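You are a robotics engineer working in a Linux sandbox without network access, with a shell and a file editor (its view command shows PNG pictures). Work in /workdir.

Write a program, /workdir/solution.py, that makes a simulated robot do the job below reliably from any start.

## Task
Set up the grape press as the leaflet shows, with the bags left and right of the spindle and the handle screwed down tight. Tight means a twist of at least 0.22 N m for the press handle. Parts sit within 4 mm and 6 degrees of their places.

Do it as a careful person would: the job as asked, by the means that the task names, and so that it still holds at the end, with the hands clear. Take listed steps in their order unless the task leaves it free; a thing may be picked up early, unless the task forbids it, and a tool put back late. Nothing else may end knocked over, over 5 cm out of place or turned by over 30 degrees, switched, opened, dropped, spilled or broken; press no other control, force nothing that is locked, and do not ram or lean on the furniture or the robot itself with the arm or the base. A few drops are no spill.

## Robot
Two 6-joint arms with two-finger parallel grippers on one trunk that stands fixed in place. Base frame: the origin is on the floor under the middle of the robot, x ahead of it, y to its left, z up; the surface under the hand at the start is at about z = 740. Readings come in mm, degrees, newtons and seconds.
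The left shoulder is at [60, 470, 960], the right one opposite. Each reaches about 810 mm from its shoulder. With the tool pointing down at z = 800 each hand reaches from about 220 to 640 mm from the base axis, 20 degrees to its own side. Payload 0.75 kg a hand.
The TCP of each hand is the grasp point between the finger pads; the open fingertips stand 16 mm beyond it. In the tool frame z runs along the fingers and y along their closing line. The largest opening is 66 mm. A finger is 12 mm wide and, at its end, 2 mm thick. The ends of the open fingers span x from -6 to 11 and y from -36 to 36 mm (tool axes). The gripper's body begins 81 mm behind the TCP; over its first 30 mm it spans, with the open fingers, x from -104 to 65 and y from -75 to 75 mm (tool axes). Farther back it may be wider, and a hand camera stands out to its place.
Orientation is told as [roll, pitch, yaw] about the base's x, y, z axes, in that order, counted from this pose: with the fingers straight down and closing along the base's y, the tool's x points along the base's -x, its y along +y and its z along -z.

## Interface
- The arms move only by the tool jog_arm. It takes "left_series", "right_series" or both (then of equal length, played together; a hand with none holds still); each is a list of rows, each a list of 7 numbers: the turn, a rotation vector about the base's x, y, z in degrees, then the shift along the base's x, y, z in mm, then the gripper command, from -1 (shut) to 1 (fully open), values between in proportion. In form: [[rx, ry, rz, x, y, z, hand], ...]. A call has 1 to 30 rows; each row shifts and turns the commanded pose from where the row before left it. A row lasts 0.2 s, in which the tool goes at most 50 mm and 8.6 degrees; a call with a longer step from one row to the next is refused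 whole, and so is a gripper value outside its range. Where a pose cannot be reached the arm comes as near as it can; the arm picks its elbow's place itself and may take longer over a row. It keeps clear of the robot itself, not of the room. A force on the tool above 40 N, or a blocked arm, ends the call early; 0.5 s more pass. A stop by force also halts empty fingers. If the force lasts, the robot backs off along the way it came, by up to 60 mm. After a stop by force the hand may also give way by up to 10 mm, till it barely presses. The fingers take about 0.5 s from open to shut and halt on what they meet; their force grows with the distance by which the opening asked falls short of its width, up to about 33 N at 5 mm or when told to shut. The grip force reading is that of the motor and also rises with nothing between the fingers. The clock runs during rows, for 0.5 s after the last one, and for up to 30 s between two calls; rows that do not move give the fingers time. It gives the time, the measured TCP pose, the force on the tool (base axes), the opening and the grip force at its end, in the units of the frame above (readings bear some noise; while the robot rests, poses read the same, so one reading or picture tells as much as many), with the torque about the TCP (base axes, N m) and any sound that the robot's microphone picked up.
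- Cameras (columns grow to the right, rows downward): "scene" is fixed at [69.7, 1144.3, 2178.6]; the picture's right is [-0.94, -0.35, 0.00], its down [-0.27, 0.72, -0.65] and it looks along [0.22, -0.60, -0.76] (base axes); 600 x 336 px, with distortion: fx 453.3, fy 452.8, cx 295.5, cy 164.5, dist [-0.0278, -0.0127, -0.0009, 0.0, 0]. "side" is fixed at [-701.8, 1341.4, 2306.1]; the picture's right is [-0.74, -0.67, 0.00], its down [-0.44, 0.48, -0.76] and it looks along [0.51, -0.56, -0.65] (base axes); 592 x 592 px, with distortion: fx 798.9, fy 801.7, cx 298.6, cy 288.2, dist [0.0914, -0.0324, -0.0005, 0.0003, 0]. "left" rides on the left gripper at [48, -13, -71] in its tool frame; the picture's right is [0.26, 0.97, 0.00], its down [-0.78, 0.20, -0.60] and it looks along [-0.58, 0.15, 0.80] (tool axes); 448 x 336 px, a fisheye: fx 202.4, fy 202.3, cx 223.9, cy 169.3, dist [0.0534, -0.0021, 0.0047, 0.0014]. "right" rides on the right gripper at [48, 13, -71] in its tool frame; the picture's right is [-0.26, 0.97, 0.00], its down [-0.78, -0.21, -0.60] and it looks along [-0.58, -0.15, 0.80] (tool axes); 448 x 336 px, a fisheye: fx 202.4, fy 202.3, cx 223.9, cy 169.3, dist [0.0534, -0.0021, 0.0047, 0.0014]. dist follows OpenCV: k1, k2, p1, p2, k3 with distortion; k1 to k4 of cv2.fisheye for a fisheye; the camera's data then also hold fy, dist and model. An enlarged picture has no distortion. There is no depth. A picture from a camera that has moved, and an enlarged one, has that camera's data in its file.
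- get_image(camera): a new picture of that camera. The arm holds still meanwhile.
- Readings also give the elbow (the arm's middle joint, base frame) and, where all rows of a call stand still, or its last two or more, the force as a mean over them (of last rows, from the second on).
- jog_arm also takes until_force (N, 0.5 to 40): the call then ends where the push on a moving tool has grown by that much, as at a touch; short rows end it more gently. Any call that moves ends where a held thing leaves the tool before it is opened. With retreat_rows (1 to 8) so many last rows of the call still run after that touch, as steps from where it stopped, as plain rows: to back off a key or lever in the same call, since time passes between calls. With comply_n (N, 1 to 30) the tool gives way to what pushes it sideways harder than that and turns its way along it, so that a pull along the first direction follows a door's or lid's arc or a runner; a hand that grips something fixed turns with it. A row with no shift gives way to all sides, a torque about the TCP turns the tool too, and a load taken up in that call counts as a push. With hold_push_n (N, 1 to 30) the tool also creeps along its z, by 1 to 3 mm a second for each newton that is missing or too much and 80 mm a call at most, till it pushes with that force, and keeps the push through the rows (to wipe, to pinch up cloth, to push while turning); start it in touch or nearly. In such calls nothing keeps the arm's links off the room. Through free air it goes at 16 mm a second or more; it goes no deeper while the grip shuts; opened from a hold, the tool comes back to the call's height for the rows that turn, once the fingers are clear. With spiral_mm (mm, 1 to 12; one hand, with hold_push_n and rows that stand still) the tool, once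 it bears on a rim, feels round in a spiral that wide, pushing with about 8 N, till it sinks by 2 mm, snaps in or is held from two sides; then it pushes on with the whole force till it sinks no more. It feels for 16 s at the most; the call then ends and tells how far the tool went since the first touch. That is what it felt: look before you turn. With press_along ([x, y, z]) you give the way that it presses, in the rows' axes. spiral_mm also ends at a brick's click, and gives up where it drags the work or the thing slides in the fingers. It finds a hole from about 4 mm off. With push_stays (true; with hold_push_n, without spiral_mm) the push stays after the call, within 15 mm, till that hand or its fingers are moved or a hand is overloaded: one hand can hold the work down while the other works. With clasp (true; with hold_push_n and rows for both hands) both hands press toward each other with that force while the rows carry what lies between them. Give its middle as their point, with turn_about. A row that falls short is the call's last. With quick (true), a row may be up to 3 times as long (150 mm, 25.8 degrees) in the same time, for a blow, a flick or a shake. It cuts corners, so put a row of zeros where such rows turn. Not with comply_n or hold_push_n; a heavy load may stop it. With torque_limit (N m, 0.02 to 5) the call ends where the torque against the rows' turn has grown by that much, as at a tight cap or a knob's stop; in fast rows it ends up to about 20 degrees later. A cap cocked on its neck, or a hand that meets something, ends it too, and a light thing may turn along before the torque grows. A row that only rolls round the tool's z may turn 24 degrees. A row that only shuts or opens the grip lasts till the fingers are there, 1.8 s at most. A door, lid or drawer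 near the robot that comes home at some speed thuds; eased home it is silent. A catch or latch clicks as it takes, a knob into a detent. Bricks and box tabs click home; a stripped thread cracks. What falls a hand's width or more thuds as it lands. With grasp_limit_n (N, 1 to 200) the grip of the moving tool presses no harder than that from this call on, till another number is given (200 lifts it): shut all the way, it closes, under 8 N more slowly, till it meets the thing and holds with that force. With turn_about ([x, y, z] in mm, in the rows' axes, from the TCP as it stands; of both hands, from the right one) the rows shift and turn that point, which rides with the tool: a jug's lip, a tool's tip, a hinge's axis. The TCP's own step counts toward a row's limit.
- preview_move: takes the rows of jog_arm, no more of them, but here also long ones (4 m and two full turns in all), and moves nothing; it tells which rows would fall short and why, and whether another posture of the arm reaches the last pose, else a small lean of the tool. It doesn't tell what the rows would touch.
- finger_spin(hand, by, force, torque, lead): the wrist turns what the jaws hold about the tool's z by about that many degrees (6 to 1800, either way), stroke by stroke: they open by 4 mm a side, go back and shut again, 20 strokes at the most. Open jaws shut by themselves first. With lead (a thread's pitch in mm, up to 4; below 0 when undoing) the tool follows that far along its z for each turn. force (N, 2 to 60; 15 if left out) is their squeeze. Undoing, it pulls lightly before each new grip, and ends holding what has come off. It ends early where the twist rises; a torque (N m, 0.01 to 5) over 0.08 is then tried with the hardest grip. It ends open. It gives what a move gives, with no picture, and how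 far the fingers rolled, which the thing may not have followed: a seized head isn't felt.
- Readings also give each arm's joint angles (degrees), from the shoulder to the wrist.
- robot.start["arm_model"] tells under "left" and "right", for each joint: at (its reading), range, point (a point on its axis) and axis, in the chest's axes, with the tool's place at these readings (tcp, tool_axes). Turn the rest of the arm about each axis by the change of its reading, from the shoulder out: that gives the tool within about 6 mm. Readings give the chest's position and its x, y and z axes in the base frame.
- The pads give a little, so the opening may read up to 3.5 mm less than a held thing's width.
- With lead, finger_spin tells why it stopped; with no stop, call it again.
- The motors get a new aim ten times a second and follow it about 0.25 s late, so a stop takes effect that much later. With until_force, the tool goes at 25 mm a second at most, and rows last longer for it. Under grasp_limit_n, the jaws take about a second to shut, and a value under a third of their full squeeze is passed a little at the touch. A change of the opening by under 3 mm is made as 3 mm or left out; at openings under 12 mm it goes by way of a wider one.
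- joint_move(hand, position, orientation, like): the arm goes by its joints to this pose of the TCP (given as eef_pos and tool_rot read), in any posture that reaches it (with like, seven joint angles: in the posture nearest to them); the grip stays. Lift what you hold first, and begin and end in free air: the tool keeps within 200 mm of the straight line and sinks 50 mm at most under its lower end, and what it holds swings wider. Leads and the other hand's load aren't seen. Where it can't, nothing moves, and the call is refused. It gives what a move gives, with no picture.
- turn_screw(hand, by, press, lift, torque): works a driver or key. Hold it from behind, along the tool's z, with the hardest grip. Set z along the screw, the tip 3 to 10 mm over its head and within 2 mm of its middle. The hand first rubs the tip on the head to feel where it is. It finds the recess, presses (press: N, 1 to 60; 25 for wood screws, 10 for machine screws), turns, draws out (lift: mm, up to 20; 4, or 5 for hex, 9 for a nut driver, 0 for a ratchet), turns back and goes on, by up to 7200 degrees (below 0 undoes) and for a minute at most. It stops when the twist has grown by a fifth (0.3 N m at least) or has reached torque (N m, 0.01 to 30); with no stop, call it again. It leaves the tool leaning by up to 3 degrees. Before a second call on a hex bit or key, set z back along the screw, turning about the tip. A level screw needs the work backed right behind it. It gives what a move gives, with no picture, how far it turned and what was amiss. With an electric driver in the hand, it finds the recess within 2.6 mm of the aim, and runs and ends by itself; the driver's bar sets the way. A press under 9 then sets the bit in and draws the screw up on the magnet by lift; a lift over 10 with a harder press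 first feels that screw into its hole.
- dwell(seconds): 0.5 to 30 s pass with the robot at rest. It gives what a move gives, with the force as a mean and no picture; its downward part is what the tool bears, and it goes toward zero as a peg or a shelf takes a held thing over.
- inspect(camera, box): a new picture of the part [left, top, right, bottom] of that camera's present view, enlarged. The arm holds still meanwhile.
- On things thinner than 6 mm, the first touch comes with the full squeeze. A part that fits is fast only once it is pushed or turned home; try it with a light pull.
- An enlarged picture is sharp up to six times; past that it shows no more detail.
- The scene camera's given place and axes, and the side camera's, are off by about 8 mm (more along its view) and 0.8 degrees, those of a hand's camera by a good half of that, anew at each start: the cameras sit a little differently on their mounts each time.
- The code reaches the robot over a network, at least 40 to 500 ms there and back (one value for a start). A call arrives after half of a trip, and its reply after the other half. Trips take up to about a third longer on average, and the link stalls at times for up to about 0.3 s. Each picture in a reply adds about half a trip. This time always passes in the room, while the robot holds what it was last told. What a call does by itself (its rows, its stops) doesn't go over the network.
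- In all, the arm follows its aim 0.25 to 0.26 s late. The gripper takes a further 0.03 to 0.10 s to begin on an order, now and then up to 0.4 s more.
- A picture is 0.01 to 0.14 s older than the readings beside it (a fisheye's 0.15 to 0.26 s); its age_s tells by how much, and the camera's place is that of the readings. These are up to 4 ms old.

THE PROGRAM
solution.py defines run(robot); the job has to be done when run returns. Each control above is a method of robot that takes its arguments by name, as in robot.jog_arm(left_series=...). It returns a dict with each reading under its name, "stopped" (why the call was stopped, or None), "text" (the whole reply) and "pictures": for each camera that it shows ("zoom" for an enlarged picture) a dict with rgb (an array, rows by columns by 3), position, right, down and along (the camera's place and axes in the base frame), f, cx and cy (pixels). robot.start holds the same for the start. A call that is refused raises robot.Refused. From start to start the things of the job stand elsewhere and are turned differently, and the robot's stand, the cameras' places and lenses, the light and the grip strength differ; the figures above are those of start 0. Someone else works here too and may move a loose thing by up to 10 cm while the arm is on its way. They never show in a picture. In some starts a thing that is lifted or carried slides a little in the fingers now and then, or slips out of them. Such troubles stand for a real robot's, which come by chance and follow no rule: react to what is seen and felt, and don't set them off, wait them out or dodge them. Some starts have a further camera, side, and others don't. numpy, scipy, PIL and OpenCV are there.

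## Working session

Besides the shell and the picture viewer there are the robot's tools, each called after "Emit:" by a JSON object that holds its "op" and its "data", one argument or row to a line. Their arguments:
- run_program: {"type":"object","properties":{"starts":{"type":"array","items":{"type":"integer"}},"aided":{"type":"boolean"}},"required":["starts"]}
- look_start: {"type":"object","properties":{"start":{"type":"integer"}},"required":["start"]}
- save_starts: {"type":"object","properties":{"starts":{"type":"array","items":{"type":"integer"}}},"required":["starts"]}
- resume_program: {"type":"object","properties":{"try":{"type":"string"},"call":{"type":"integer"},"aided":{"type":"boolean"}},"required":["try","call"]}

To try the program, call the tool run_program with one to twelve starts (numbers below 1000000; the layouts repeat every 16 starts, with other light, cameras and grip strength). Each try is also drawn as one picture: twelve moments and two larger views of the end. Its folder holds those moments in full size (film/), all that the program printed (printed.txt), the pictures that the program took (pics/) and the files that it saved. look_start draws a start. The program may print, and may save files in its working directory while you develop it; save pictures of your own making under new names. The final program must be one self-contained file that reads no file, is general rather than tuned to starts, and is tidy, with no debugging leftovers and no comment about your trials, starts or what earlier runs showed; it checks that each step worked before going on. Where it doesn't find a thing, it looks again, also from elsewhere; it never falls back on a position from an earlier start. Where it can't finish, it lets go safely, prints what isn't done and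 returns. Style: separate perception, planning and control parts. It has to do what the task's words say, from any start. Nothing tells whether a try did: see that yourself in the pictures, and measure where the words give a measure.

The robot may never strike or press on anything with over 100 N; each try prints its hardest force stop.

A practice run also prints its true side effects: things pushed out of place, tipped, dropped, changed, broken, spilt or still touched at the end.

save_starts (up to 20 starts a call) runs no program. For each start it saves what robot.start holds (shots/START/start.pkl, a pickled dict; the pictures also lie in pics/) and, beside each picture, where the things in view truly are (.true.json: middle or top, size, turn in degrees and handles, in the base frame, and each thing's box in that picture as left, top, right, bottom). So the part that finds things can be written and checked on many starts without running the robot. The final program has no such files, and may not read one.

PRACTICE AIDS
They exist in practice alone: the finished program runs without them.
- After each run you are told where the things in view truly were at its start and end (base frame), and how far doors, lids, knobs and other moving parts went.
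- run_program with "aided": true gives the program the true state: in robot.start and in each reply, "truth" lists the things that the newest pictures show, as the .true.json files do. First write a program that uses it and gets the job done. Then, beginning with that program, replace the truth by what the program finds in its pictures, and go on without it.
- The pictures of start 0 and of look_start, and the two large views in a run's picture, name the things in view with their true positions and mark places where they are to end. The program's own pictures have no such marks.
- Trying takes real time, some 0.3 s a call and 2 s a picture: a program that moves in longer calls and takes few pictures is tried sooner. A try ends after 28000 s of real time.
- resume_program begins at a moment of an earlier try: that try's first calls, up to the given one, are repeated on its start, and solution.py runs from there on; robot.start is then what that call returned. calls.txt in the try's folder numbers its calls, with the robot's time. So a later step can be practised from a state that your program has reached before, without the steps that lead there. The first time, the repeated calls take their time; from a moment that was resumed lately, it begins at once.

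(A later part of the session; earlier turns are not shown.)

```bash
cd /workdir; cat > solution.py <<'EOF'
def run(robot):
    r = robot.inspect(camera="side", box=[125, 150, 285, 310])
    print(r["text"])
    print({k: v for k, v in r["pictures"]["zoom"].items() if k != "rgb"}, r["pictures"]["zoom"]["rgb"].shape)
    r = robot.inspect(camera="right", box=[220, 215, 370, 325])
    print({k: v for k, v in r["pictures"]["zoom"].items() if k != "rgb"}, r["pictures"]["zoom"]["rgb"].shape)
    r = robot.inspect(camera="right", box=[230, 125, 340, 225])
    r = robot.inspect(camera="right", box=[170, 60, 280, 130])
    r = robot.inspect(camera="right", box=[70, 120, 220, 250])
    r = robot.inspect(camera="left", box=[140, 0, 320, 130])
    r = robot.inspect(camera="left", box=[10, 10, 140, 130])
    r = robot.inspect(camera="left", box=[130, 80, 250, 180])
    r = robot.inspect(camera="scene", box=[160, 60, 270, 170])
    r = robot.inspect(camera="side", box=[290, 190, 440, 340])
EOF
python3 - <<'EOF'
import json,glob
for s in range(16):
    th={}
    for f in glob.glob(f'/workdir/shots/{s}/pics/*.true.json'):
        for t in json.load(open(f))['things']:
            th[(t['name'],tuple(t['centre']))]=t
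    print('start',s, [f.split('_')[-1] for f in glob.glob(f'/workdir/shots/{s}/pics/*.png')])
    for k,t in sorted(th.items()):
        print('   ',t['name'],t['centre'],t['size'],t['yaw'],t['foot_top_z'], {a:b for a,b in t.items() if a not in ('name','centre','size','yaw','foot_top_z','box','tilt')})
EOF
```

```text
start 0 ['scene.png', 'left.png', 'right.png', 'side.png']
    grape bag [441.0, -168.0, 775.0] [46.0, 107.0, 70.0] -67.0 [740.0, 810.0] {}
    grape bag [603.0, -175.0, 775.0] [46.0, 107.0, 70.0] 83.0 [740.0, 810.0] {}
    iron hoop [693.0, -330.0, 751.0] [152.0, 152.0, 22.0] 89.0 [740.0, 762.0] {}
    oak stave [346.0, 263.0, 803.0] [10.0, 42.0, 115.0] -98.0 [746.0, 861.0] {}
    oak stave [353.0, 307.0, 803.0] [10.0, 42.0, 115.0] -98.0 [746.0, 861.0] {}
    oak stave [359.0, 350.0, 803.0] [10.0, 42.0, 115.0] -98.0 [746.0, 861.0] {}
    oak stave [365.0, 394.0, 803.0] [10.0, 42.0, 115.0] -98.0 [746.0, 861.0] {}
    oak stave [426.0, 252.0, 803.0] [10.0, 42.0, 115.0] -98.0 [746.0, 861.0] {}
    oak stave [432.0, 295.0, 803.0] [10.0, 42.0, 115.0] -98.0 [746.0, 861.0] {}
    oak stave [438.0, 339.0, 803.0] [10.0, 42.0, 115.0] -98.0 [746.0, 861.0] {}
    oak stave [444.0, 383.0, 803.0] [10.0, 42.0, 115.0] -98.0 [746.0, 861.0] {}
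    press handle [329.0, -53.0, 753.0] [146.0, 32.0, 27.0] -107.0 [740.0, 767.0] {}
    pressing board [421.0, -392.0, 755.0] [114.0, 114.0, 30.0] -180.0 [740.0, 770.0] {}
    spacer block [545.0, 233.0, 752.0] [52.0, 49.0, 24.0] -142.0 [740.0, 764.0] {}
    spacer block [649.0, 244.0, 752.0] [52.0, 49.0, 24.0] 40.0 [740.0, 764.0] {}
    thrust washer [612.0, 401.0, 744.0] [42.0, 40.0, 9.0] -2.0 [740.0, 749.0] {}
start 1 ['scene.png', 'left.png', 'right.png', 'side.png']
    grape bag [354.0, -190.0, 775.0] [46.0, 107.0, 70.0] -178.0 [740.0, 810.0] {}
    grape bag [598.0, -249.0, 775.0] [46.0, 107.0, 70.0] 102.0 [740.0, 810.0] {}
    iron hoop [725.0, -402.0, 751.0] [152.0, 152.0, 22.0] 172.0 [740.0, 762.0] {}
    oak stave [387.0, 154.0, 803.0] [10.0, 42.0, 115.0] -92.0 [746.0, 861.0] {}
    oak stave [389.0, 198.0, 803.0] [10.0, 42.0, 115.0] -92.0 [746.0, 861.0] {}
    oak stave [390.0, 242.0, 803.0] [10.0, 42.0, 115.0] -92.0 [746.0, 861.0] {}
    oak stave [392.0, 286.0, 803.0] [10.0, 42.0, 115.0] -92.0 [746.0, 861.0] {}
    oak stave [467.0, 151.0, 803.0] [10.0, 42.0, 115.0] -92.0 [746.0, 861.0] {}
    oak stave [469.0, 195.0, 803.0] [10.0, 42.0, 115.0] -92.0 [746.0, 861.0] {}
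    oak stave [470.0, 239.0, 803.0] [10.0, 42.0, 115.0] -92.0 [746.0, 861.0] {}
    oak stave [471.0, 283.0, 803.0] [10.0, 42.0, 115.0] -92.0 [746.0, 861.0] {}
    press handle [368.0, 7.0, 753.0] [146.0, 32.0, 27.0] -105.0 [740.0, 767.0] {}
    pressing board [514.0, -387.0, 755.0] [114.0, 114.0, 30.0] 119.0 [740.0, 770.0] {}
    spacer block [600.0, 324.0, 752.0] [52.0, 49.0, 24.0] -142.0 [740.0, 764.0] {}
    spacer block [637.0, 177.0, 752.0] [52.0, 49.0, 24.0] 138.0 [740.0, 764.0] {}
    thrust washer [403.0, 398.0, 744.0] [42.0, 40.0, 9.0] 90.0 [740.0, 749.0] {}
start 2 ['scene.png', 'left.png', 'right.png', 'side.png']
    grape bag [418.0, -217.0, 775.0] [46.0, 107.0, 70.0] 78.0 [740.0, 810.0] {}
    grape bag [612.0, -249.0, 775.0] [46.0, 107.0, 70.0] -57.0 [740.0, 810.0] {}
    iron hoop [657.0, -430.0, 751.0] [152.0, 152.0, 22.0] 70.0 [740.0, 762.0] {}
    oak stave [348.0, 144.0, 803.0] [10.0, 42.0, 115.0] -98.0 [746.0, 861.0] {}
    oak stave [353.0, 188.0, 803.0] [10.0, 42.0, 115.0] -98.0 [746.0, 861.0] {}
    oak stave [359.0, 232.0, 803.0] [10.0, 42.0, 115.0] -98.0 [746.0, 861.0] {}
    oak stave [365.0, 275.0, 803.0] [10.0, 42.0, 115.0] -98.0 [746.0, 861.0] {}
    oak stave [427.0, 134.0, 803.0] [10.0, 42.0, 115.0] -98.0 [746.0, 861.0] {}
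    oak stave [433.0, 177.0, 803.0] [10.0, 42.0, 115.0] -98.0 [746.0, 861.0] {}
    oak stave [439.0, 221.0, 803.0] [10.0, 42.0, 115.0] -98.0 [746.0, 861.0] {}
    oak stave [445.0, 264.0, 803.0] [10.0, 42.0, 115.0] -98.0 [746.0, 861.0] {}
    press handle [318.0, -135.0, 753.0] [146.0, 32.0, 27.0] -93.0 [740.0, 767.0] {}
    pressing board [424.0, -408.0, 755.0] [114.0, 114.0, 30.0] 94.0 [740.0, 770.0] {}
    spacer block [574.0, 308.0, 752.0] [52.0, 49.0, 24.0] -57.0 [740.0, 764.0] {}
    spacer block [614.0, 202.0, 752.0] [52.0, 49.0, 24.0] -167.0 [740.0, 764.0] {}
    thrust washer [689.0, 348.0, 744.0] [42.0, 40.0, 9.0] -7.0 [740.0, 749.0] {}
start 3 ['scene.png', 'left.png', 'right.png', 'side.png']
    grape bag [407.0, -260.0, 775.0] [46.0, 107.0, 70.0] 139.0 [740.0, 810.0] {}
    grape bag [617.0, -200.0, 775.0] [46.0, 107.0, 70.0] -102.0 [740.0, 810.0] {}
    iron hoop [613.0, -365.0, 751.0] [152.0, 152.0, 22.0] 67.0 [740.0, 762.0] {}
    oak stave [404.0, 200.0, 803.0] [10.0, 42.0, 115.0] -110.0 [746.0, 861.0] {}
    oak stave [419.0, 242.0, 803.0] [10.0, 42.0, 115.0] -110.0 [746.0, 861.0] {}
    oak stave [434.0, 283.0, 803.0] [10.0, 42.0, 115.0] -110.0 [746.0, 861.0] {}
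    oak stave [449.0, 324.0, 803.0] [10.0, 42.0, 115.0] -110.0 [746.0, 861.0] {}
    oak stave [480.0, 173.0, 803.0] [10.0, 42.0, 115.0] -110.0 [746.0, 861.0] {}
    oak stave [495.0, 215.0, 803.0] [10.0, 42.0, 115.0] -110.0 [746.0, 861.0] {}
    oak stave [509.0, 256.0, 803.0] [10.0, 42.0, 115.0] -110.0 [746.0, 861.0] {}
    oak stave [524.0, 297.0, 803.0] [10.0, 42.0, 115.0] -110.0 [746.0, 861.0] {}
    press handle [375.0, -54.0, 753.0] [146.0, 32.0, 27.0] 84.0 [740.0, 767.0] {}
    pressing board [419.0, -460.0, 755.0] [114.0, 114.0, 30.0] 103.0 [740.0, 770.0] {}
    spacer block [426.0, 465.0, 752.0] [52.0, 49.0, 24.0] -48.0 [740.0, 764.0] {}
    spacer block [636.0, 239.0, 752.0] [52.0, 49.0, 24.0] -120.0 [740.0, 764.0] {}
    thrust washer [645.0, 379.0, 744.0] [42.0, 40.0, 9.0] 27.0 [740.0, 749.0] {}
start 4 ['scene.png', 'left.png', 'right.png', 'side.png']
    grape bag [417.0, -245.0, 775.0] [46.0, 107.0, 70.0] -115.0 [740.0, 810.0] {}
    grape bag [578.0, -196.0, 775.0] [46.0, 107.0, 70.0] -91.0 [740.0, 810.0] {}
    iron hoop [596.0, -409.0, 751.0] [152.0, 152.0, 22.0] 67.0 [740.0, 762.0] {}
    oak stave [396.0, 164.0, 803.0] [10.0, 42.0, 115.0] -105.0 [746.0, 861.0] {}
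    oak stave [408.0, 207.0, 803.0] [10.0, 42.0, 115.0] -105.0 [746.0, 861.0] {}
    oak stave [419.0, 249.0, 803.0] [10.0, 42.0, 115.0] -105.0 [746.0, 861.0] {}
    oak stave [431.0, 292.0, 803.0] [10.0, 42.0, 115.0] -105.0 [746.0, 861.0] {}
    oak stave [474.0, 144.0, 803.0] [10.0, 42.0, 115.0] -105.0 [746.0, 861.0] {}
    oak stave [485.0, 186.0, 803.0] [10.0, 42.0, 115.0] -105.0 [746.0, 861.0] {}
    oak stave [496.0, 229.0, 803.0] [10.0, 42.0, 115.0] -105.0 [746.0, 861.0] {}
    oak stave [508.0, 271.0, 803.0] [10.0, 42.0, 115.0] -105.0 [746.0, 861.0] {}
    press handle [364.0, 4.0, 753.0] [146.0, 32.0, 27.0] -79.0 [740.0, 767.0] {}
    pressing board [393.0, -379.0, 755.0] [114.0, 114.0, 30.0] 92.0 [740.0, 770.0] {}
    spacer block [384.0, 383.0, 752.0] [52.0, 49.0, 24.0] -34.0 [740.0, 764.0] {}
    spacer block [610.0, 167.0, 752.0] [52.0, 49.0, 24.0] 66.0 [740.0, 764.0] {}
    thrust washer [661.0, 400.0, 744.0] [42.0, 40.0, 9.0] 94.0 [740.0, 749.0] {}
start 5 ['scene.png', 'left.png', 'right.png', 'side.png']
    grape bag [432.0, -218.0, 775.0] [46.0, 107.0, 70.0] 79.0 [740.0, 810.0] {}
    grape bag [570.0, -260.0, 775.0] [46.0, 107.0, 70.0] 10.0 [740.0, 810.0] {}
    iron hoop [734.0, -372.0, 751.0] [152.0, 152.0, 22.0] -30.0 [740.0, 762.0] {}
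    oak stave [405.0, 209.0, 803.0] [10.0, 42.0, 115.0] -95.0 [746.0, 861.0] {}
    oak stave [409.0, 253.0, 803.0] [10.0, 42.0, 115.0] -95.0 [746.0, 861.0] {}
    oak stave [413.0, 297.0, 803.0] [10.0, 42.0, 115.0] -95.0 [746.0, 861.0] {}
    oak stave [417.0, 341.0, 803.0] [10.0, 42.0, 115.0] -95.0 [746.0, 861.0] {}
    oak stave [484.0, 202.0, 803.0] [10.0, 42.0, 115.0] -95.0 [746.0, 861.0] {}
    oak stave [489.0, 245.0, 803.0] [10.0, 42.0, 115.0] -95.0 [746.0, 861.0] {}
    oak stave [493.0, 289.0, 803.0] [10.0, 42.0, 115.0] -95.0 [746.0, 861.0] {}
    oak stave [497.0, 333.0, 803.0] [10.0, 42.0, 115.0] -95.0 [746.0, 861.0] {}
    press handle [359.0, -48.0, 753.0] [146.0, 32.0, 27.0] -90.0 [740.0, 767.0] {}
    pressing board [502.0, -418.0, 755.0] [114.0, 114.0, 30.0] -5.0 [740.0, 770.0] {}
    spacer block [618.0, 287.0, 752.0] [52.0, 49.0, 24.0] 58.0 [740.0, 764.0] {}
    spacer block [652.0, 380.0, 752.0] [52.0, 49.0, 24.0] -79.0 [740.0, 764.0] {}
    thrust washer [608.0, 105.0, 744.0] [42.0, 40.0, 9.0] 112.0 [740.0, 749.0] {}
start 6 ['scene.png', 'left.png', 'right.png', 'side.png']
    grape bag [526.0, -248.0, 775.0] [46.0, 107.0, 70.0] -157.0 [740.0, 810.0] {}
    grape bag [637.0, -156.0, 775.0] [46.0, 107.0, 70.0] 91.0 [740.0, 810.0] {}
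    iron hoop [696.0, -322.0, 751.0] [152.0, 152.0, 22.0] -169.0 [740.0, 762.0] {}
    oak stave [399.0, 322.0, 803.0] [10.0, 42.0, 115.0] -74.0 [746.0, 861.0] {}
    oak stave [411.0, 280.0, 803.0] [10.0, 42.0, 115.0] -74.0 [746.0, 861.0] {}
    oak stave [423.0, 238.0, 803.0] [10.0, 42.0, 115.0] -74.0 [746.0, 861.0] {}
    oak stave [436.0, 195.0, 803.0] [10.0, 42.0, 115.0] -74.0 [746.0, 861.0] {}
    oak stave [476.0, 344.0, 803.0] [10.0, 42.0, 115.0] -74.0 [746.0, 861.0] {}
    oak stave [488.0, 302.0, 803.0] [10.0, 42.0, 115.0] -74.0 [746.0, 861.0] {}
    oak stave [500.0, 260.0, 803.0] [10.0, 42.0, 115.0] -74.0 [746.0, 861.0] {}
    oak stave [512.0, 217.0, 803.0] [10.0, 42.0, 115.0] -74.0 [746.0, 861.0] {}
    press handle [382.0, -64.0, 753.0] [146.0, 32.0, 27.0] -100.0 [740.0, 767.0] {}
    pressing board [482.0, -430.0, 755.0] [114.0, 114.0, 30.0] -108.0 [740.0, 770.0] {}
    spacer block [541.0, 442.0, 752.0] [52.0, 49.0, 24.0] -177.0 [740.0, 764.0] {}
    spacer block [759.0, 335.0, 752.0] [52.0, 49.0, 24.0] -153.0 [740.0, 764.0] {}
    thrust washer [657.0, 191.0, 744.0] [42.0, 40.0, 9.0] -31.0 [740.0, 749.0] {}
start 7 ['scene.png', 'left.png', 'right.png', 'side.png']
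    grape bag [494.0, -293.0, 775.0] [46.0, 107.0, 70.0] -168.0 [740.0, 810.0] {}
    grape bag [654.0, -280.0, 775.0] [46.0, 107.0, 70.0] -63.0 [740.0, 810.0] {}
    iron hoop [682.0, -533.0, 751.0] [152.0, 152.0, 22.0] 8.0 [740.0, 762.0] {}
    oak stave [421.0, 269.0, 803.0] [10.0, 42.0, 115.0] -88.0 [746.0, 861.0] {}
    oak stave [423.0, 225.0, 803.0] [10.0, 42.0, 115.0] -88.0 [746.0, 861.0] {}
    oak stave [424.0, 181.0, 803.0] [10.0, 42.0, 115.0] -88.0 [746.0, 861.0] {}
    oak stave [425.0, 137.0, 803.0] [10.0, 42.0, 115.0] -88.0 [746.0, 861.0] {}
    oak stave [501.0, 272.0, 803.0] [10.0, 42.0, 115.0] -88.0 [746.0, 861.0] {}
    oak stave [503.0, 228.0, 803.0] [10.0, 42.0, 115.0] -88.0 [746.0, 861.0] {}
    oak stave [504.0, 184.0, 803.0] [10.0, 42.0, 115.0] -88.0 [746.0, 861.0] {}
    oak stave [505.0, 140.0, 803.0] [10.0, 42.0, 115.0] -88.0 [746.0, 861.0] {}
    press handle [384.0, -218.0, 753.0] [146.0, 32.0, 27.0] -79.0 [740.0, 767.0] {}
    pressing board [464.0, -514.0, 755.0] [114.0, 114.0, 30.0] -111.0 [740.0, 770.0] {}
    spacer block [599.0, 67.0, 752.0] [52.0, 49.0, 24.0] 81.0 [740.0, 764.0] {}
    spacer block [625.0, 176.0, 752.0] [52.0, 49.0, 24.0] 4.0 [740.0, 764.0] {}
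    thrust washer [371.0, 65.0, 744.0] [42.0, 40.0, 9.0] 22.0 [740.0, 749.0] {}
start 8 ['scene.png', 'left.png', 'right.png', 'side.png']
    grape bag [349.0, -374.0, 775.0] [46.0, 107.0, 70.0] 174.0 [740.0, 810.0] {}
    grape bag [508.0, -252.0, 775.0] [46.0, 107.0, 70.0] -86.0 [740.0, 810.0] {}
    iron hoop [630.0, -452.0, 751.0] [152.0, 152.0, 22.0] -138.0 [740.0, 762.0] {}
    oak stave [475.0, 73.0, 803.0] [10.0, 42.0, 115.0] -91.0 [746.0, 861.0] {}
    oak stave [476.0, 117.0, 803.0] [10.0, 42.0, 115.0] -91.0 [746.0, 861.0] {}
    oak stave [476.0, 161.0, 803.0] [10.0, 42.0, 115.0] -91.0 [746.0, 861.0] {}
    oak stave [477.0, 205.0, 803.0] [10.0, 42.0, 115.0] -91.0 [746.0, 861.0] {}
    oak stave [555.0, 72.0, 803.0] [10.0, 42.0, 115.0] -91.0 [746.0, 861.0] {}
    oak stave [556.0, 116.0, 803.0] [10.0, 42.0, 115.0] -91.0 [746.0, 861.0] {}
    oak stave [556.0, 160.0, 803.0] [10.0, 42.0, 115.0] -91.0 [746.0, 861.0] {}
    oak stave [557.0, 204.0, 803.0] [10.0, 42.0, 115.0] -91.0 [746.0, 861.0] {}
    press handle [320.0, -57.0, 753.0] [146.0, 32.0, 27.0] -79.0 [740.0, 767.0] {}
    pressing board [398.0, -540.0, 755.0] [114.0, 114.0, 30.0] -15.0 [740.0, 770.0] {}
    spacer block [592.0, 390.0, 752.0] [52.0, 49.0, 24.0] -40.0 [740.0, 764.0] {}
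    spacer block [690.0, 223.0, 752.0] [52.0, 49.0, 24.0] -59.0 [740.0, 764.0] {}
    thrust washer [543.0, 310.0, 744.0] [42.0, 40.0, 9.0] -38.0 [740.0, 749.0] {}
start 9 ['scene.png', 'left.png', 'right.png', 'side.png']
    grape bag [433.0, -377.0, 775.0] [46.0, 107.0, 70.0] 127.0 [740.0, 810.0] {}
    grape bag [545.0, -377.0, 775.0] [46.0, 107.0, 70.0] -16.0 [740.0, 810.0] {}
    iron hoop [612.0, -571.0, 751.0] [152.0, 152.0, 22.0] -156.0 [740.0, 762.0] {}
    oak stave [334.0, 69.0, 803.0] [10.0, 42.0, 115.0] -91.0 [746.0, 861.0] {}
    oak stave [335.0, 113.0, 803.0] [10.0, 42.0, 115.0] -91.0 [746.0, 861.0] {}
    oak stave [337.0, 157.0, 803.0] [10.0, 42.0, 115.0] -91.0 [746.0, 861.0] {}
    oak stave [338.0, 201.0, 803.0] [10.0, 42.0, 115.0] -91.0 [746.0, 861.0] {}
    oak stave [414.0, 67.0, 803.0] [10.0, 42.0, 115.0] -91.0 [746.0, 861.0] {}
    oak stave [415.0, 111.0, 803.0] [10.0, 42.0, 115.0] -91.0 [746.0, 861.0] {}
    oak stave [417.0, 155.0, 803.0] [10.0, 42.0, 115.0] -91.0 [746.0, 861.0] {}
    oak stave [418.0, 199.0, 803.0] [10.0, 42.0, 115.0] -91.0 [746.0, 861.0] {}
    press handle [311.0, -102.0, 753.0] [146.0, 32.0, 27.0] 99.0 [740.0, 767.0] {}
    pressing board [406.0, -519.0, 755.0] [114.0, 114.0, 30.0] -78.0 [740.0, 770.0] {}
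    spacer block [400.0, 281.0, 752.0] [52.0, 49.0, 24.0] -90.0 [740.0, 764.0] {}
    spacer block [625.0, 249.0, 752.0] [52.0, 49.0, 24.0] 61.0 [740.0, 764.0] {}
    thrust washer [559.0, 107.0, 744.0] [42.0, 40.0, 9.0] -54.0 [740.0, 749.0] {}
start 10 ['scene.png', 'left.png', 'right.png', 'side.png']
    grape bag [456.0, -218.0, 775.0] [46.0, 107.0, 70.0] 72.0 [740.0, 810.0] {}
    grape bag [667.0, -276.0, 775.0] [46.0, 107.0, 70.0] 126.0 [740.0, 810.0] {}
    iron hoop [494.0, -509.0, 751.0] [152.0, 152.0, 22.0] -179.0 [740.0, 762.0] {}
    oak stave [337.0, 287.0, 803.0] [10.0, 42.0, 115.0] -62.0 [746.0, 861.0] {}
    oak stave [358.0, 248.0, 803.0] [10.0, 42.0, 115.0] -62.0 [746.0, 861.0] {}
    oak stave [379.0, 210.0, 803.0] [10.0, 42.0, 115.0] -62.0 [746.0, 861.0] {}
    oak stave [400.0, 171.0, 803.0] [10.0, 42.0, 115.0] -62.0 [746.0, 861.0] {}
    oak stave [408.0, 325.0, 803.0] [10.0, 42.0, 115.0] -62.0 [746.0, 861.0] {}
    oak stave [428.0, 286.0, 803.0] [10.0, 42.0, 115.0] -62.0 [746.0, 861.0] {}
    oak stave [449.0, 248.0, 803.0] [10.0, 42.0, 115.0] -62.0 [746.0, 861.0] {}
    oak stave [470.0, 209.0, 803.0] [10.0, 42.0, 115.0] -62.0 [746.0, 861.0] {}
    press handle [316.0, -40.0, 753.0] [146.0, 32.0, 27.0] 57.0 [740.0, 767.0] {}
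    pressing board [378.0, -346.0, 755.0] [114.0, 114.0, 30.0] -75.0 [740.0, 770.0] {}
    spacer block [520.0, 419.0, 752.0] [52.0, 49.0, 24.0] 175.0 [740.0, 764.0] {}
    spacer block [587.0, 283.0, 752.0] [52.0, 49.0, 24.0] -136.0 [740.0, 764.0] {}
    thrust washer [564.0, 196.0, 744.0] [42.0, 40.0, 9.0] 168.0 [740.0, 749.0] {}
start 11 ['scene.png', 'left.png', 'right.png', 'side.png']
    grape bag [421.0, -222.0, 775.0] [46.0, 107.0, 70.0] 90.0 [740.0, 810.0] {}
    grape bag [595.0, -192.0, 775.0] [46.0, 107.0, 70.0] -117.0 [740.0, 810.0] {}
    iron hoop [732.0, -394.0, 751.0] [152.0, 152.0, 22.0] -68.0 [740.0, 762.0] {}
    oak stave [429.0, 207.0, 803.0] [10.0, 42.0, 115.0] -103.0 [746.0, 861.0] {}
    oak stave [439.0, 250.0, 803.0] [10.0, 42.0, 115.0] -103.0 [746.0, 861.0] {}
    oak stave [448.0, 293.0, 803.0] [10.0, 42.0, 115.0] -103.0 [746.0, 861.0] {}
    oak stave [458.0, 336.0, 803.0] [10.0, 42.0, 115.0] -103.0 [746.0, 861.0] {}
    oak stave [507.0, 190.0, 803.0] [10.0, 42.0, 115.0] -103.0 [746.0, 861.0] {}
    oak stave [517.0, 232.0, 803.0] [10.0, 42.0, 115.0] -103.0 [746.0, 861.0] {}
    oak stave [526.0, 275.0, 803.0] [10.0, 42.0, 115.0] -103.0 [746.0, 861.0] {}
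    oak stave [536.0, 318.0, 803.0] [10.0, 42.0, 115.0] -103.0 [746.0, 861.0] {}
    press handle [352.0, 26.0, 753.0] [146.0, 32.0, 27.0] -83.0 [740.0, 767.0] {}
    pressing board [528.0, -367.0, 755.0] [114.0, 114.0, 30.0] -76.0 [740.0, 770.0] {}
    spacer block [701.0, 229.0, 752.0] [52.0, 49.0, 24.0] 100.0 [740.0, 764.0] {}
    spacer block [760.0, 366.0, 752.0] [52.0, 49.0, 24.0] 76.0 [740.0, 764.0] {}
    thrust washer [627.0, 241.0, 744.0] [42.0, 40.0, 9.0] -61.0 [740.0, 749.0] {}
start 12 ['scene.png', 'left.png', 'right.png', 'side.png']
    grape bag [443.0, -300.0, 775.0] [46.0, 107.0, 70.0] -85.0 [740.0, 810.0] {}
    grape bag [528.0, -400.0, 775.0] [46.0, 107.0, 70.0] 79.0 [740.0, 810.0] {}
    iron hoop [574.0, -584.0, 751.0] [152.0, 152.0, 22.0] -22.0 [740.0, 762.0] {}
    oak stave [345.0, 31.0, 803.0] [10.0, 42.0, 115.0] -93.0 [746.0, 861.0] {}
    oak stave [348.0, 75.0, 803.0] [10.0, 42.0, 115.0] -93.0 [746.0, 861.0] {}
    oak stave [350.0, 119.0, 803.0] [10.0, 42.0, 115.0] -93.0 [746.0, 861.0] {}
    oak stave [353.0, 163.0, 803.0] [10.0, 42.0, 115.0] -93.0 [746.0, 861.0] {}
    oak stave [425.0, 27.0, 803.0] [10.0, 42.0, 115.0] -93.0 [746.0, 861.0] {}
    oak stave [428.0, 71.0, 803.0] [10.0, 42.0, 115.0] -93.0 [746.0, 861.0] {}
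    oak stave [430.0, 115.0, 803.0] [10.0, 42.0, 115.0] -93.0 [746.0, 861.0] {}
    oak stave [432.0, 159.0, 803.0] [10.0, 42.0, 115.0] -93.0 [746.0, 861.0] {}
    press handle [320.0, -175.0, 753.0] [146.0, 32.0, 27.0] 83.0 [740.0, 767.0] {}
    pressing board [370.0, -534.0, 755.0] [114.0, 114.0, 30.0] -161.0 [740.0, 770.0] {}
    spacer block [560.0, 205.0, 752.0] [52.0, 49.0, 24.0] 50.0 [740.0, 764.0] {}
    spacer block [642.0, 243.0, 752.0] [52.0, 49.0, 24.0] 17.0 [740.0, 764.0] {}
    thrust washer [592.0, 92.0, 744.0] [42.0, 40.0, 9.0] -56.0 [740.0, 749.0] {}
start 13 ['scene.png', 'left.png', 'right.png', 'side.png']
    grape bag [406.0, -223.0, 775.0] [46.0, 107.0, 70.0] -67.0 [740.0, 810.0] {}
    grape bag [642.0, -215.0, 775.0] [46.0, 107.0, 70.0] -91.0 [740.0, 810.0] {}
    iron hoop [666.0, -388.0, 751.0] [152.0, 152.0, 22.0] 176.0 [740.0, 762.0] {}
    oak stave [334.0, 239.0, 803.0] [10.0, 42.0, 115.0] -63.0 [746.0, 861.0] {}
    oak stave [354.0, 200.0, 803.0] [10.0, 42.0, 115.0] -63.0 [746.0, 861.0] {}
    oak stave [374.0, 161.0, 803.0] [10.0, 42.0, 115.0] -63.0 [746.0, 861.0] {}
    oak stave [394.0, 122.0, 803.0] [10.0, 42.0, 115.0] -63.0 [746.0, 861.0] {}
    oak stave [405.0, 276.0, 803.0] [10.0, 42.0, 115.0] -63.0 [746.0, 861.0] {}
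    oak stave [425.0, 237.0, 803.0] [10.0, 42.0, 115.0] -63.0 [746.0, 861.0] {}
    oak stave [445.0, 197.0, 803.0] [10.0, 42.0, 115.0] -63.0 [746.0, 861.0] {}
    oak stave [465.0, 158.0, 803.0] [10.0, 42.0, 115.0] -63.0 [746.0, 861.0] {}
    press handle [318.0, -77.0, 753.0] [146.0, 32.0, 27.0] 103.0 [740.0, 767.0] {}
    pressing board [421.0, -421.0, 755.0] [114.0, 114.0, 30.0] -20.0 [740.0, 770.0] {}
    spacer block [590.0, 139.0, 752.0] [52.0, 49.0, 24.0] -171.0 [740.0, 764.0] {}
    spacer block [598.0, 310.0, 752.0] [52.0, 49.0, 24.0] -102.0 [740.0, 764.0] {}
    thrust washer [326.0, 357.0, 744.0] [42.0, 40.0, 9.0] -92.0 [740.0, 749.0] {}
start 14 ['scene.png', 'left.png', 'right.png', 'side.png']
    grape bag [391.0, -96.0, 775.0] [46.0, 107.0, 70.0] 89.0 [740.0, 810.0] {}
    grape bag [607.0, -132.0, 775.0] [46.0, 107.0, 70.0] 32.0 [740.0, 810.0] {}
    iron hoop [562.0, -320.0, 751.0] [152.0, 152.0, 22.0] -180.0 [740.0, 762.0] {}
    oak stave [328.0, 401.0, 803.0] [10.0, 42.0, 115.0] -86.0 [746.0, 861.0] {}
    oak stave [331.0, 357.0, 803.0] [10.0, 42.0, 115.0] -86.0 [746.0, 861.0] {}
    oak stave [334.0, 313.0, 803.0] [10.0, 42.0, 115.0] -86.0 [746.0, 861.0] {}
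    oak stave [337.0, 270.0, 803.0] [10.0, 42.0, 115.0] -86.0 [746.0, 861.0] {}
    oak stave [408.0, 407.0, 803.0] [10.0, 42.0, 115.0] -86.0 [746.0, 861.0] {}
    oak stave [411.0, 363.0, 803.0] [10.0, 42.0, 115.0] -86.0 [746.0, 861.0] {}
    oak stave [414.0, 319.0, 803.0] [10.0, 42.0, 115.0] -86.0 [746.0, 861.0] {}
    oak stave [417.0, 275.0, 803.0] [10.0, 42.0, 115.0] -86.0 [746.0, 861.0] {}
    press handle [332.0, 57.0, 753.0] [146.0, 32.0, 27.0] -88.0 [740.0, 767.0] {}
    pressing board [358.0, -321.0, 755.0] [114.0, 114.0, 30.0] 95.0 [740.0, 770.0] {}
    spacer block [554.0, 400.0, 752.0] [52.0, 49.0, 24.0] 15.0 [740.0, 764.0] {}
    spacer block [557.0, 238.0, 752.0] [52.0, 49.0, 24.0] 168.0 [740.0, 764.0] {}
    thrust washer [652.0, 334.0, 744.0] [42.0, 40.0, 9.0] 50.0 [740.0, 749.0] {}
start 15 ['scene.png', 'left.png', 'right.png', 'side.png']
    grape bag [442.0, -331.0, 775.0] [46.0, 107.0, 70.0] -130.0 [740.0, 810.0] {}
    grape bag [658.0, -293.0, 775.0] [46.0, 107.0, 70.0] -139.0 [740.0, 810.0] {}
    iron hoop [726.0, -470.0, 751.0] [152.0, 152.0, 22.0] 20.0 [740.0, 762.0] {}
    oak stave [488.0, 219.0, 803.0] [10.0, 42.0, 115.0] -86.0 [746.0, 861.0] {}
    oak stave [491.0, 175.0, 803.0] [10.0, 42.0, 115.0] -86.0 [746.0, 861.0] {}
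    oak stave [494.0, 131.0, 803.0] [10.0, 42.0, 115.0] -86.0 [746.0, 861.0] {}
    oak stave [497.0, 87.0, 803.0] [10.0, 42.0, 115.0] -86.0 [746.0, 861.0] {}
    oak stave [568.0, 224.0, 803.0] [10.0, 42.0, 115.0] -86.0 [746.0, 861.0] {}
    oak stave [571.0, 180.0, 803.0] [10.0, 42.0, 115.0] -86.0 [746.0, 861.0] {}
    oak stave [574.0, 136.0, 803.0] [10.0, 42.0, 115.0] -86.0 [746.0, 861.0] {}
    oak stave [577.0, 92.0, 803.0] [10.0, 42.0, 115.0] -86.0 [746.0, 861.0] {}
    press handle [332.0, -139.0, 753.0] [146.0, 32.0, 27.0] -123.0 [740.0, 767.0] {}
    pressing board [468.0, -482.0, 755.0] [114.0, 114.0, 30.0] -132.0 [740.0, 770.0] {}
    spacer block [444.0, 318.0, 752.0] [52.0, 49.0, 24.0] 116.0 [740.0, 764.0] {}
    spacer block [675.0, 371.0, 752.0] [52.0, 49.0, 24.0] -12.0 [740.0, 764.0] {}
    thrust washer [744.0, 246.0, 744.0] [42.0, 40.0, 9.0] 151.0 [740.0, 749.0] {}
```

Emit:
{"op": "run_program", "data": {
  "starts": [0],
  "aided": true
}}

```text
start 0: the program ran to its end; ended at 4 s after 10 calls; force stops 0; side effects: none; picture: runs/002_start0/film.png
truly, at the start (base frame, mm): oak stave middle [365.0, 394.0, 803.0], turned -98.0 degrees; oak stave middle [359.0, 350.0, 803.0], turned -98.0 degrees; oak stave middle [353.0, 307.0, 803.0], turned -98.0 degrees; oak stave middle [346.0, 263.0, 803.0], turned -98.0 degrees; oak stave middle [444.0, 383.0, 803.0], turned -98.0 degrees; oak stave middle [438.0, 339.0, 803.0], turned -98.0 degrees; oak stave middle [432.0, 295.0, 803.0], turned -98.0 degrees; oak stave middle [426.0, 252.0, 803.0], turned -98.0 degrees; iron hoop middle [693.0, -330.0, 751.0], turned 89.0 degrees; grape bag middle [441.0, -168.0, 775.0], turned -67.0 degrees; grape bag middle [603.0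, -175.0, 775.0], turned 83.0 degrees; pressing board middle [421.0, -392.0, 755.0], turned -180.0 degrees; spacer block middle [649.0, 244.0, 752.0], turned 40.0 degrees; spacer block middle [545.0, 233.0, 752.0], turned -142.0 degrees; thrust washer middle [612.0, 401.0, 744.0], turned -2.0 degrees; press handle middle [329.0, -53.0, 753.0], turned -107.0 degrees
truly, at the end (base frame, mm): oak stave middle [365.0, 394.0, 803.0], turned -98.0 degrees; oak stave middle [359.0, 350.0, 803.0], turned -98.0 degrees; oak stave middle [353.0, 307.0, 803.0], turned -98.0 degrees; oak stave middle [346.0, 263.0, 803.0], turned -98.0 degrees; oak stave middle [444.0, 383.0, 803.0], turned -98.0 degrees; oak stave middle [438.0, 339.0, 803.0], turned -98.0 degrees; oak stave middle [432.0, 295.0, 803.0], turned -98.0 degrees; oak stave middle [426.0, 252.0, 803.0], turned -98.0 degrees; iron hoop middle [693.0, -330.0, 751.0], turned 89.0 degrees; grape bag middle [441.0, -168.0, 775.0], turned -67.0 degrees; grape bag middle [603.0, -175.0, 775.0], turned 83.0 degrees; pressing board middle [421.0, -392.0, 755.0], turned -180.0 degrees; spacer block middle [649.0, 244.0, 752.0], turned 40.0 degrees; spacer block middle [545.0, 233.0, 752.0], turned -142.0 degrees; thrust washer middle [612.0, 401.0, 744.0], turned -2.0 degrees; press handle middle [329.0, -53.0, 753.0], turned -107.0 degrees
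3.72 times; it has an f, cx and cy of its own
{'position': array([-701.8, 1341.4, 2306.1]), 'right': array([-0.7382, -0.6746,  0.    ]), 'down': array([-0.4362,  0.4774, -0.7628]), 'along': array([ 0.5145, -0.5631, -0.6467]), 'f': 2968.2, 'cx': 642.3, 'cy': 510.7, 'age_s': 0.021} (592, 592, 3)
{'position': array([ 240.2,  -10.4, 1109.3]), 'right': array([ 0.2514,  0.9678, -0.0167]), 'down': array([ 0.7813, -0.1927,  0.5936]), 'along': array([ 0.5712, -0.1622, -0.8045]), 'f': 413.1, 'cx': 9.5, 'cy': -57.2, 'age_s': 0.227} (448, 448, 3)
```

```bash
cd /workdir; ls -R runs | head -60; cat runs/002_start0/calls.txt; cat runs/002_start0/printed.txt | head -40
```

```text
runs:
002_start0

runs/002_start0:
calls.txt
film
film.png
pics
printed.txt
solution.py

runs/002_start0/film:
00_0s.png
01_0s.png
02_0s.png
03_0s.png
04_0s.png
05_0s.png
06_4s.png
07_4s.png
08_4s.png
09_4s.png
10_4s.png
11_4s.png

runs/002_start0/pics:
000_left.json
000_left.png
000_right.json
000_right.png
000_scene.json
000_scene.png
000_side.json
000_side.png
001_zoom.json
001_zoom.png
002_zoom.json
002_zoom.png
003_zoom.json
003_zoom.png
004_zoom.json
004_zoom.png
005_zoom.json
005_zoom.png
006_zoom.json
006_zoom.png
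007_zoom.json
007_zoom.png
008_zoom.json
008_zoom.png
009_zoom.json
009_zoom.png
010_zoom.json
010_zoom.png
1 0.2 s inspect
2 0.5 s inspect
3 0.9 s inspect
4 1.3 s inspect
5 1.7 s inspect
6 2.1 s inspect
7 2.5 s inspect
8 2.9 s inspect
9 3.3 s inspect
10 3.7 s inspect
3.72 times; it has an f, cx and cy of its own
{'position': array([-701.8, 1341.4, 2306.1]), 'right': array([-0.7382, -0.6746,  0.    ]), 'down': array([-0.4362,  0.4774, -0.7628]), 'along': array([ 0.5145, -0.5631, -0.6467]), 'f': 2968.2, 'cx': 642.3, 'cy': 510.7, 'age_s': 0.021} (592, 592, 3)
{'position': array([ 240.2,  -10.4, 1109.3]), 'right': array([ 0.2514,  0.9678, -0.0167]), 'down': array([ 0.7813, -0.1927,  0.5936]), 'along': array([ 0.5712, -0.1622, -0.8045]), 'f': 413.1, 'cx': 9.5, 'cy': -57.2, 'age_s': 0.227} (448, 448, 3)
```

View /workdir/runs/002_start0/film.png

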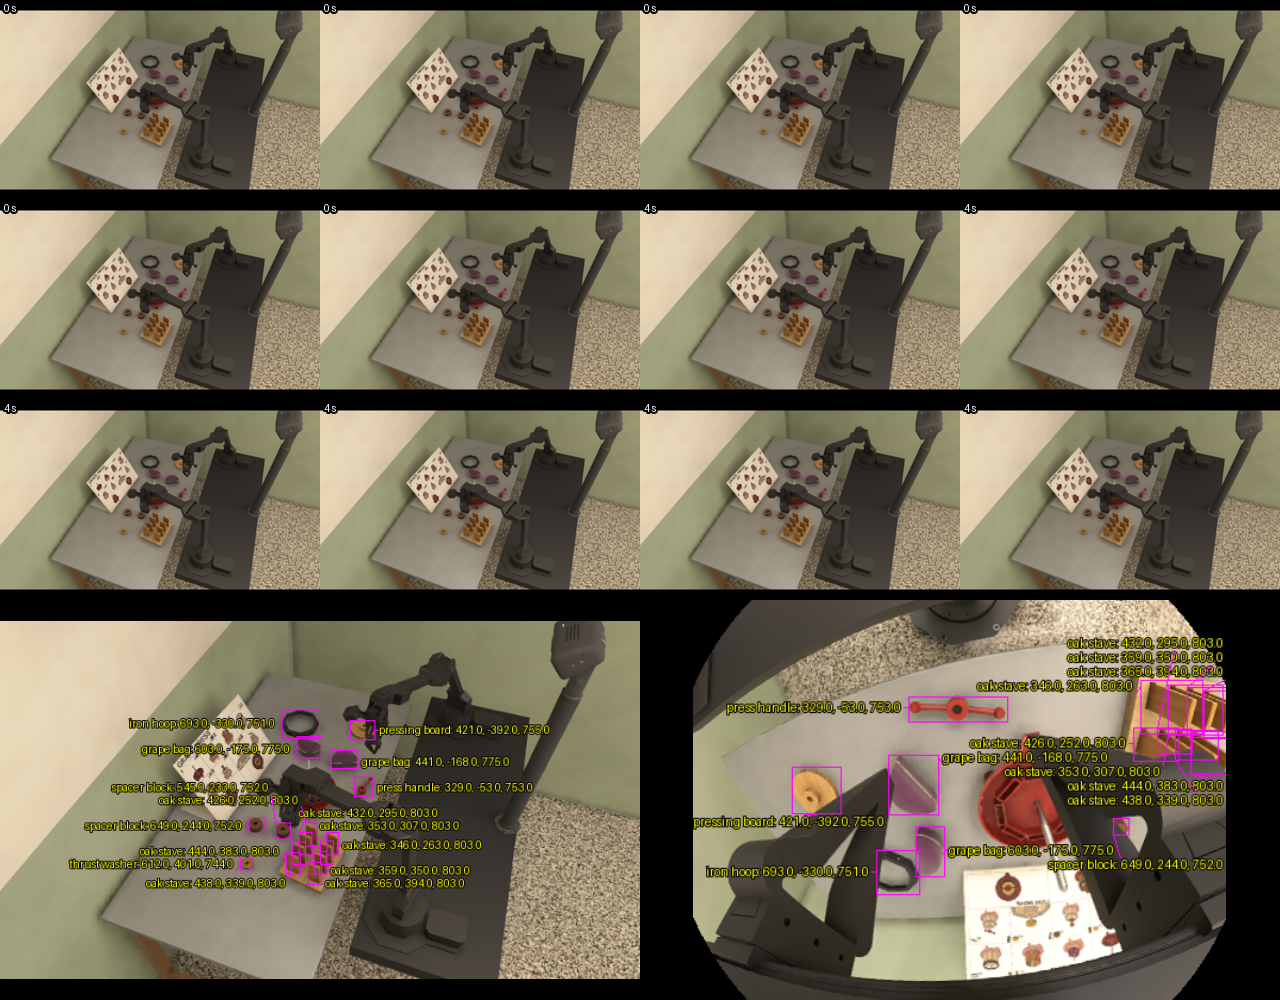

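```bash
cd /workdir; mkdir -p dev view; cat > dev/mont.py <<'EOF'
import sys, cv2, numpy as np
def mont(files, out, cols=3, size=None, label=True):
    ims=[]
    for f in files:
        im=cv2.imread(f) if isinstance(f,str) else f
        if size:
            s=size/max(im.shape[:2]); im=cv2.resize(im,None,fx=s,fy=s,interpolation=cv2.INTER_CUBIC if s>1 else cv2.INTER_AREA)
        im=im.copy()
        if label and isinstance(f,str): cv2.putText(im,f.split('/')[-1][:-4],(3,12),0,0.4,(0,255,255),1)
        ims.append(im)
    h=max(i.shape[0] for i in ims); w=max(i.shape[1] for i in ims)
    rows=(len(ims)+cols-1)//cols
    M=np.zeros((rows*h,cols*w,3),np.uint8)
    for k,i in enumerate(ims):
        r,c=divmod(k,cols); M[r*h:r*h+i.shape[0],c*w:c*w+i.shape[1]]=i
    cv2.imwrite(out,M)
if __name__=='__main__':
    out=sys.argv[1]; cols=int(sys.argv[2]); size=int(sys.argv[3]) or None
    mont(sys.argv[4:],out,cols,size)
EOF
P=runs/002_start0/pics; python3 dev/mont.py view/a.png 2 800 $P/001_zoom.png $P/002_zoom.png; python3 dev/mont.py view/b.png 3 0 $P/00[3-8]_zoom.png
```

```text
(no output)
```

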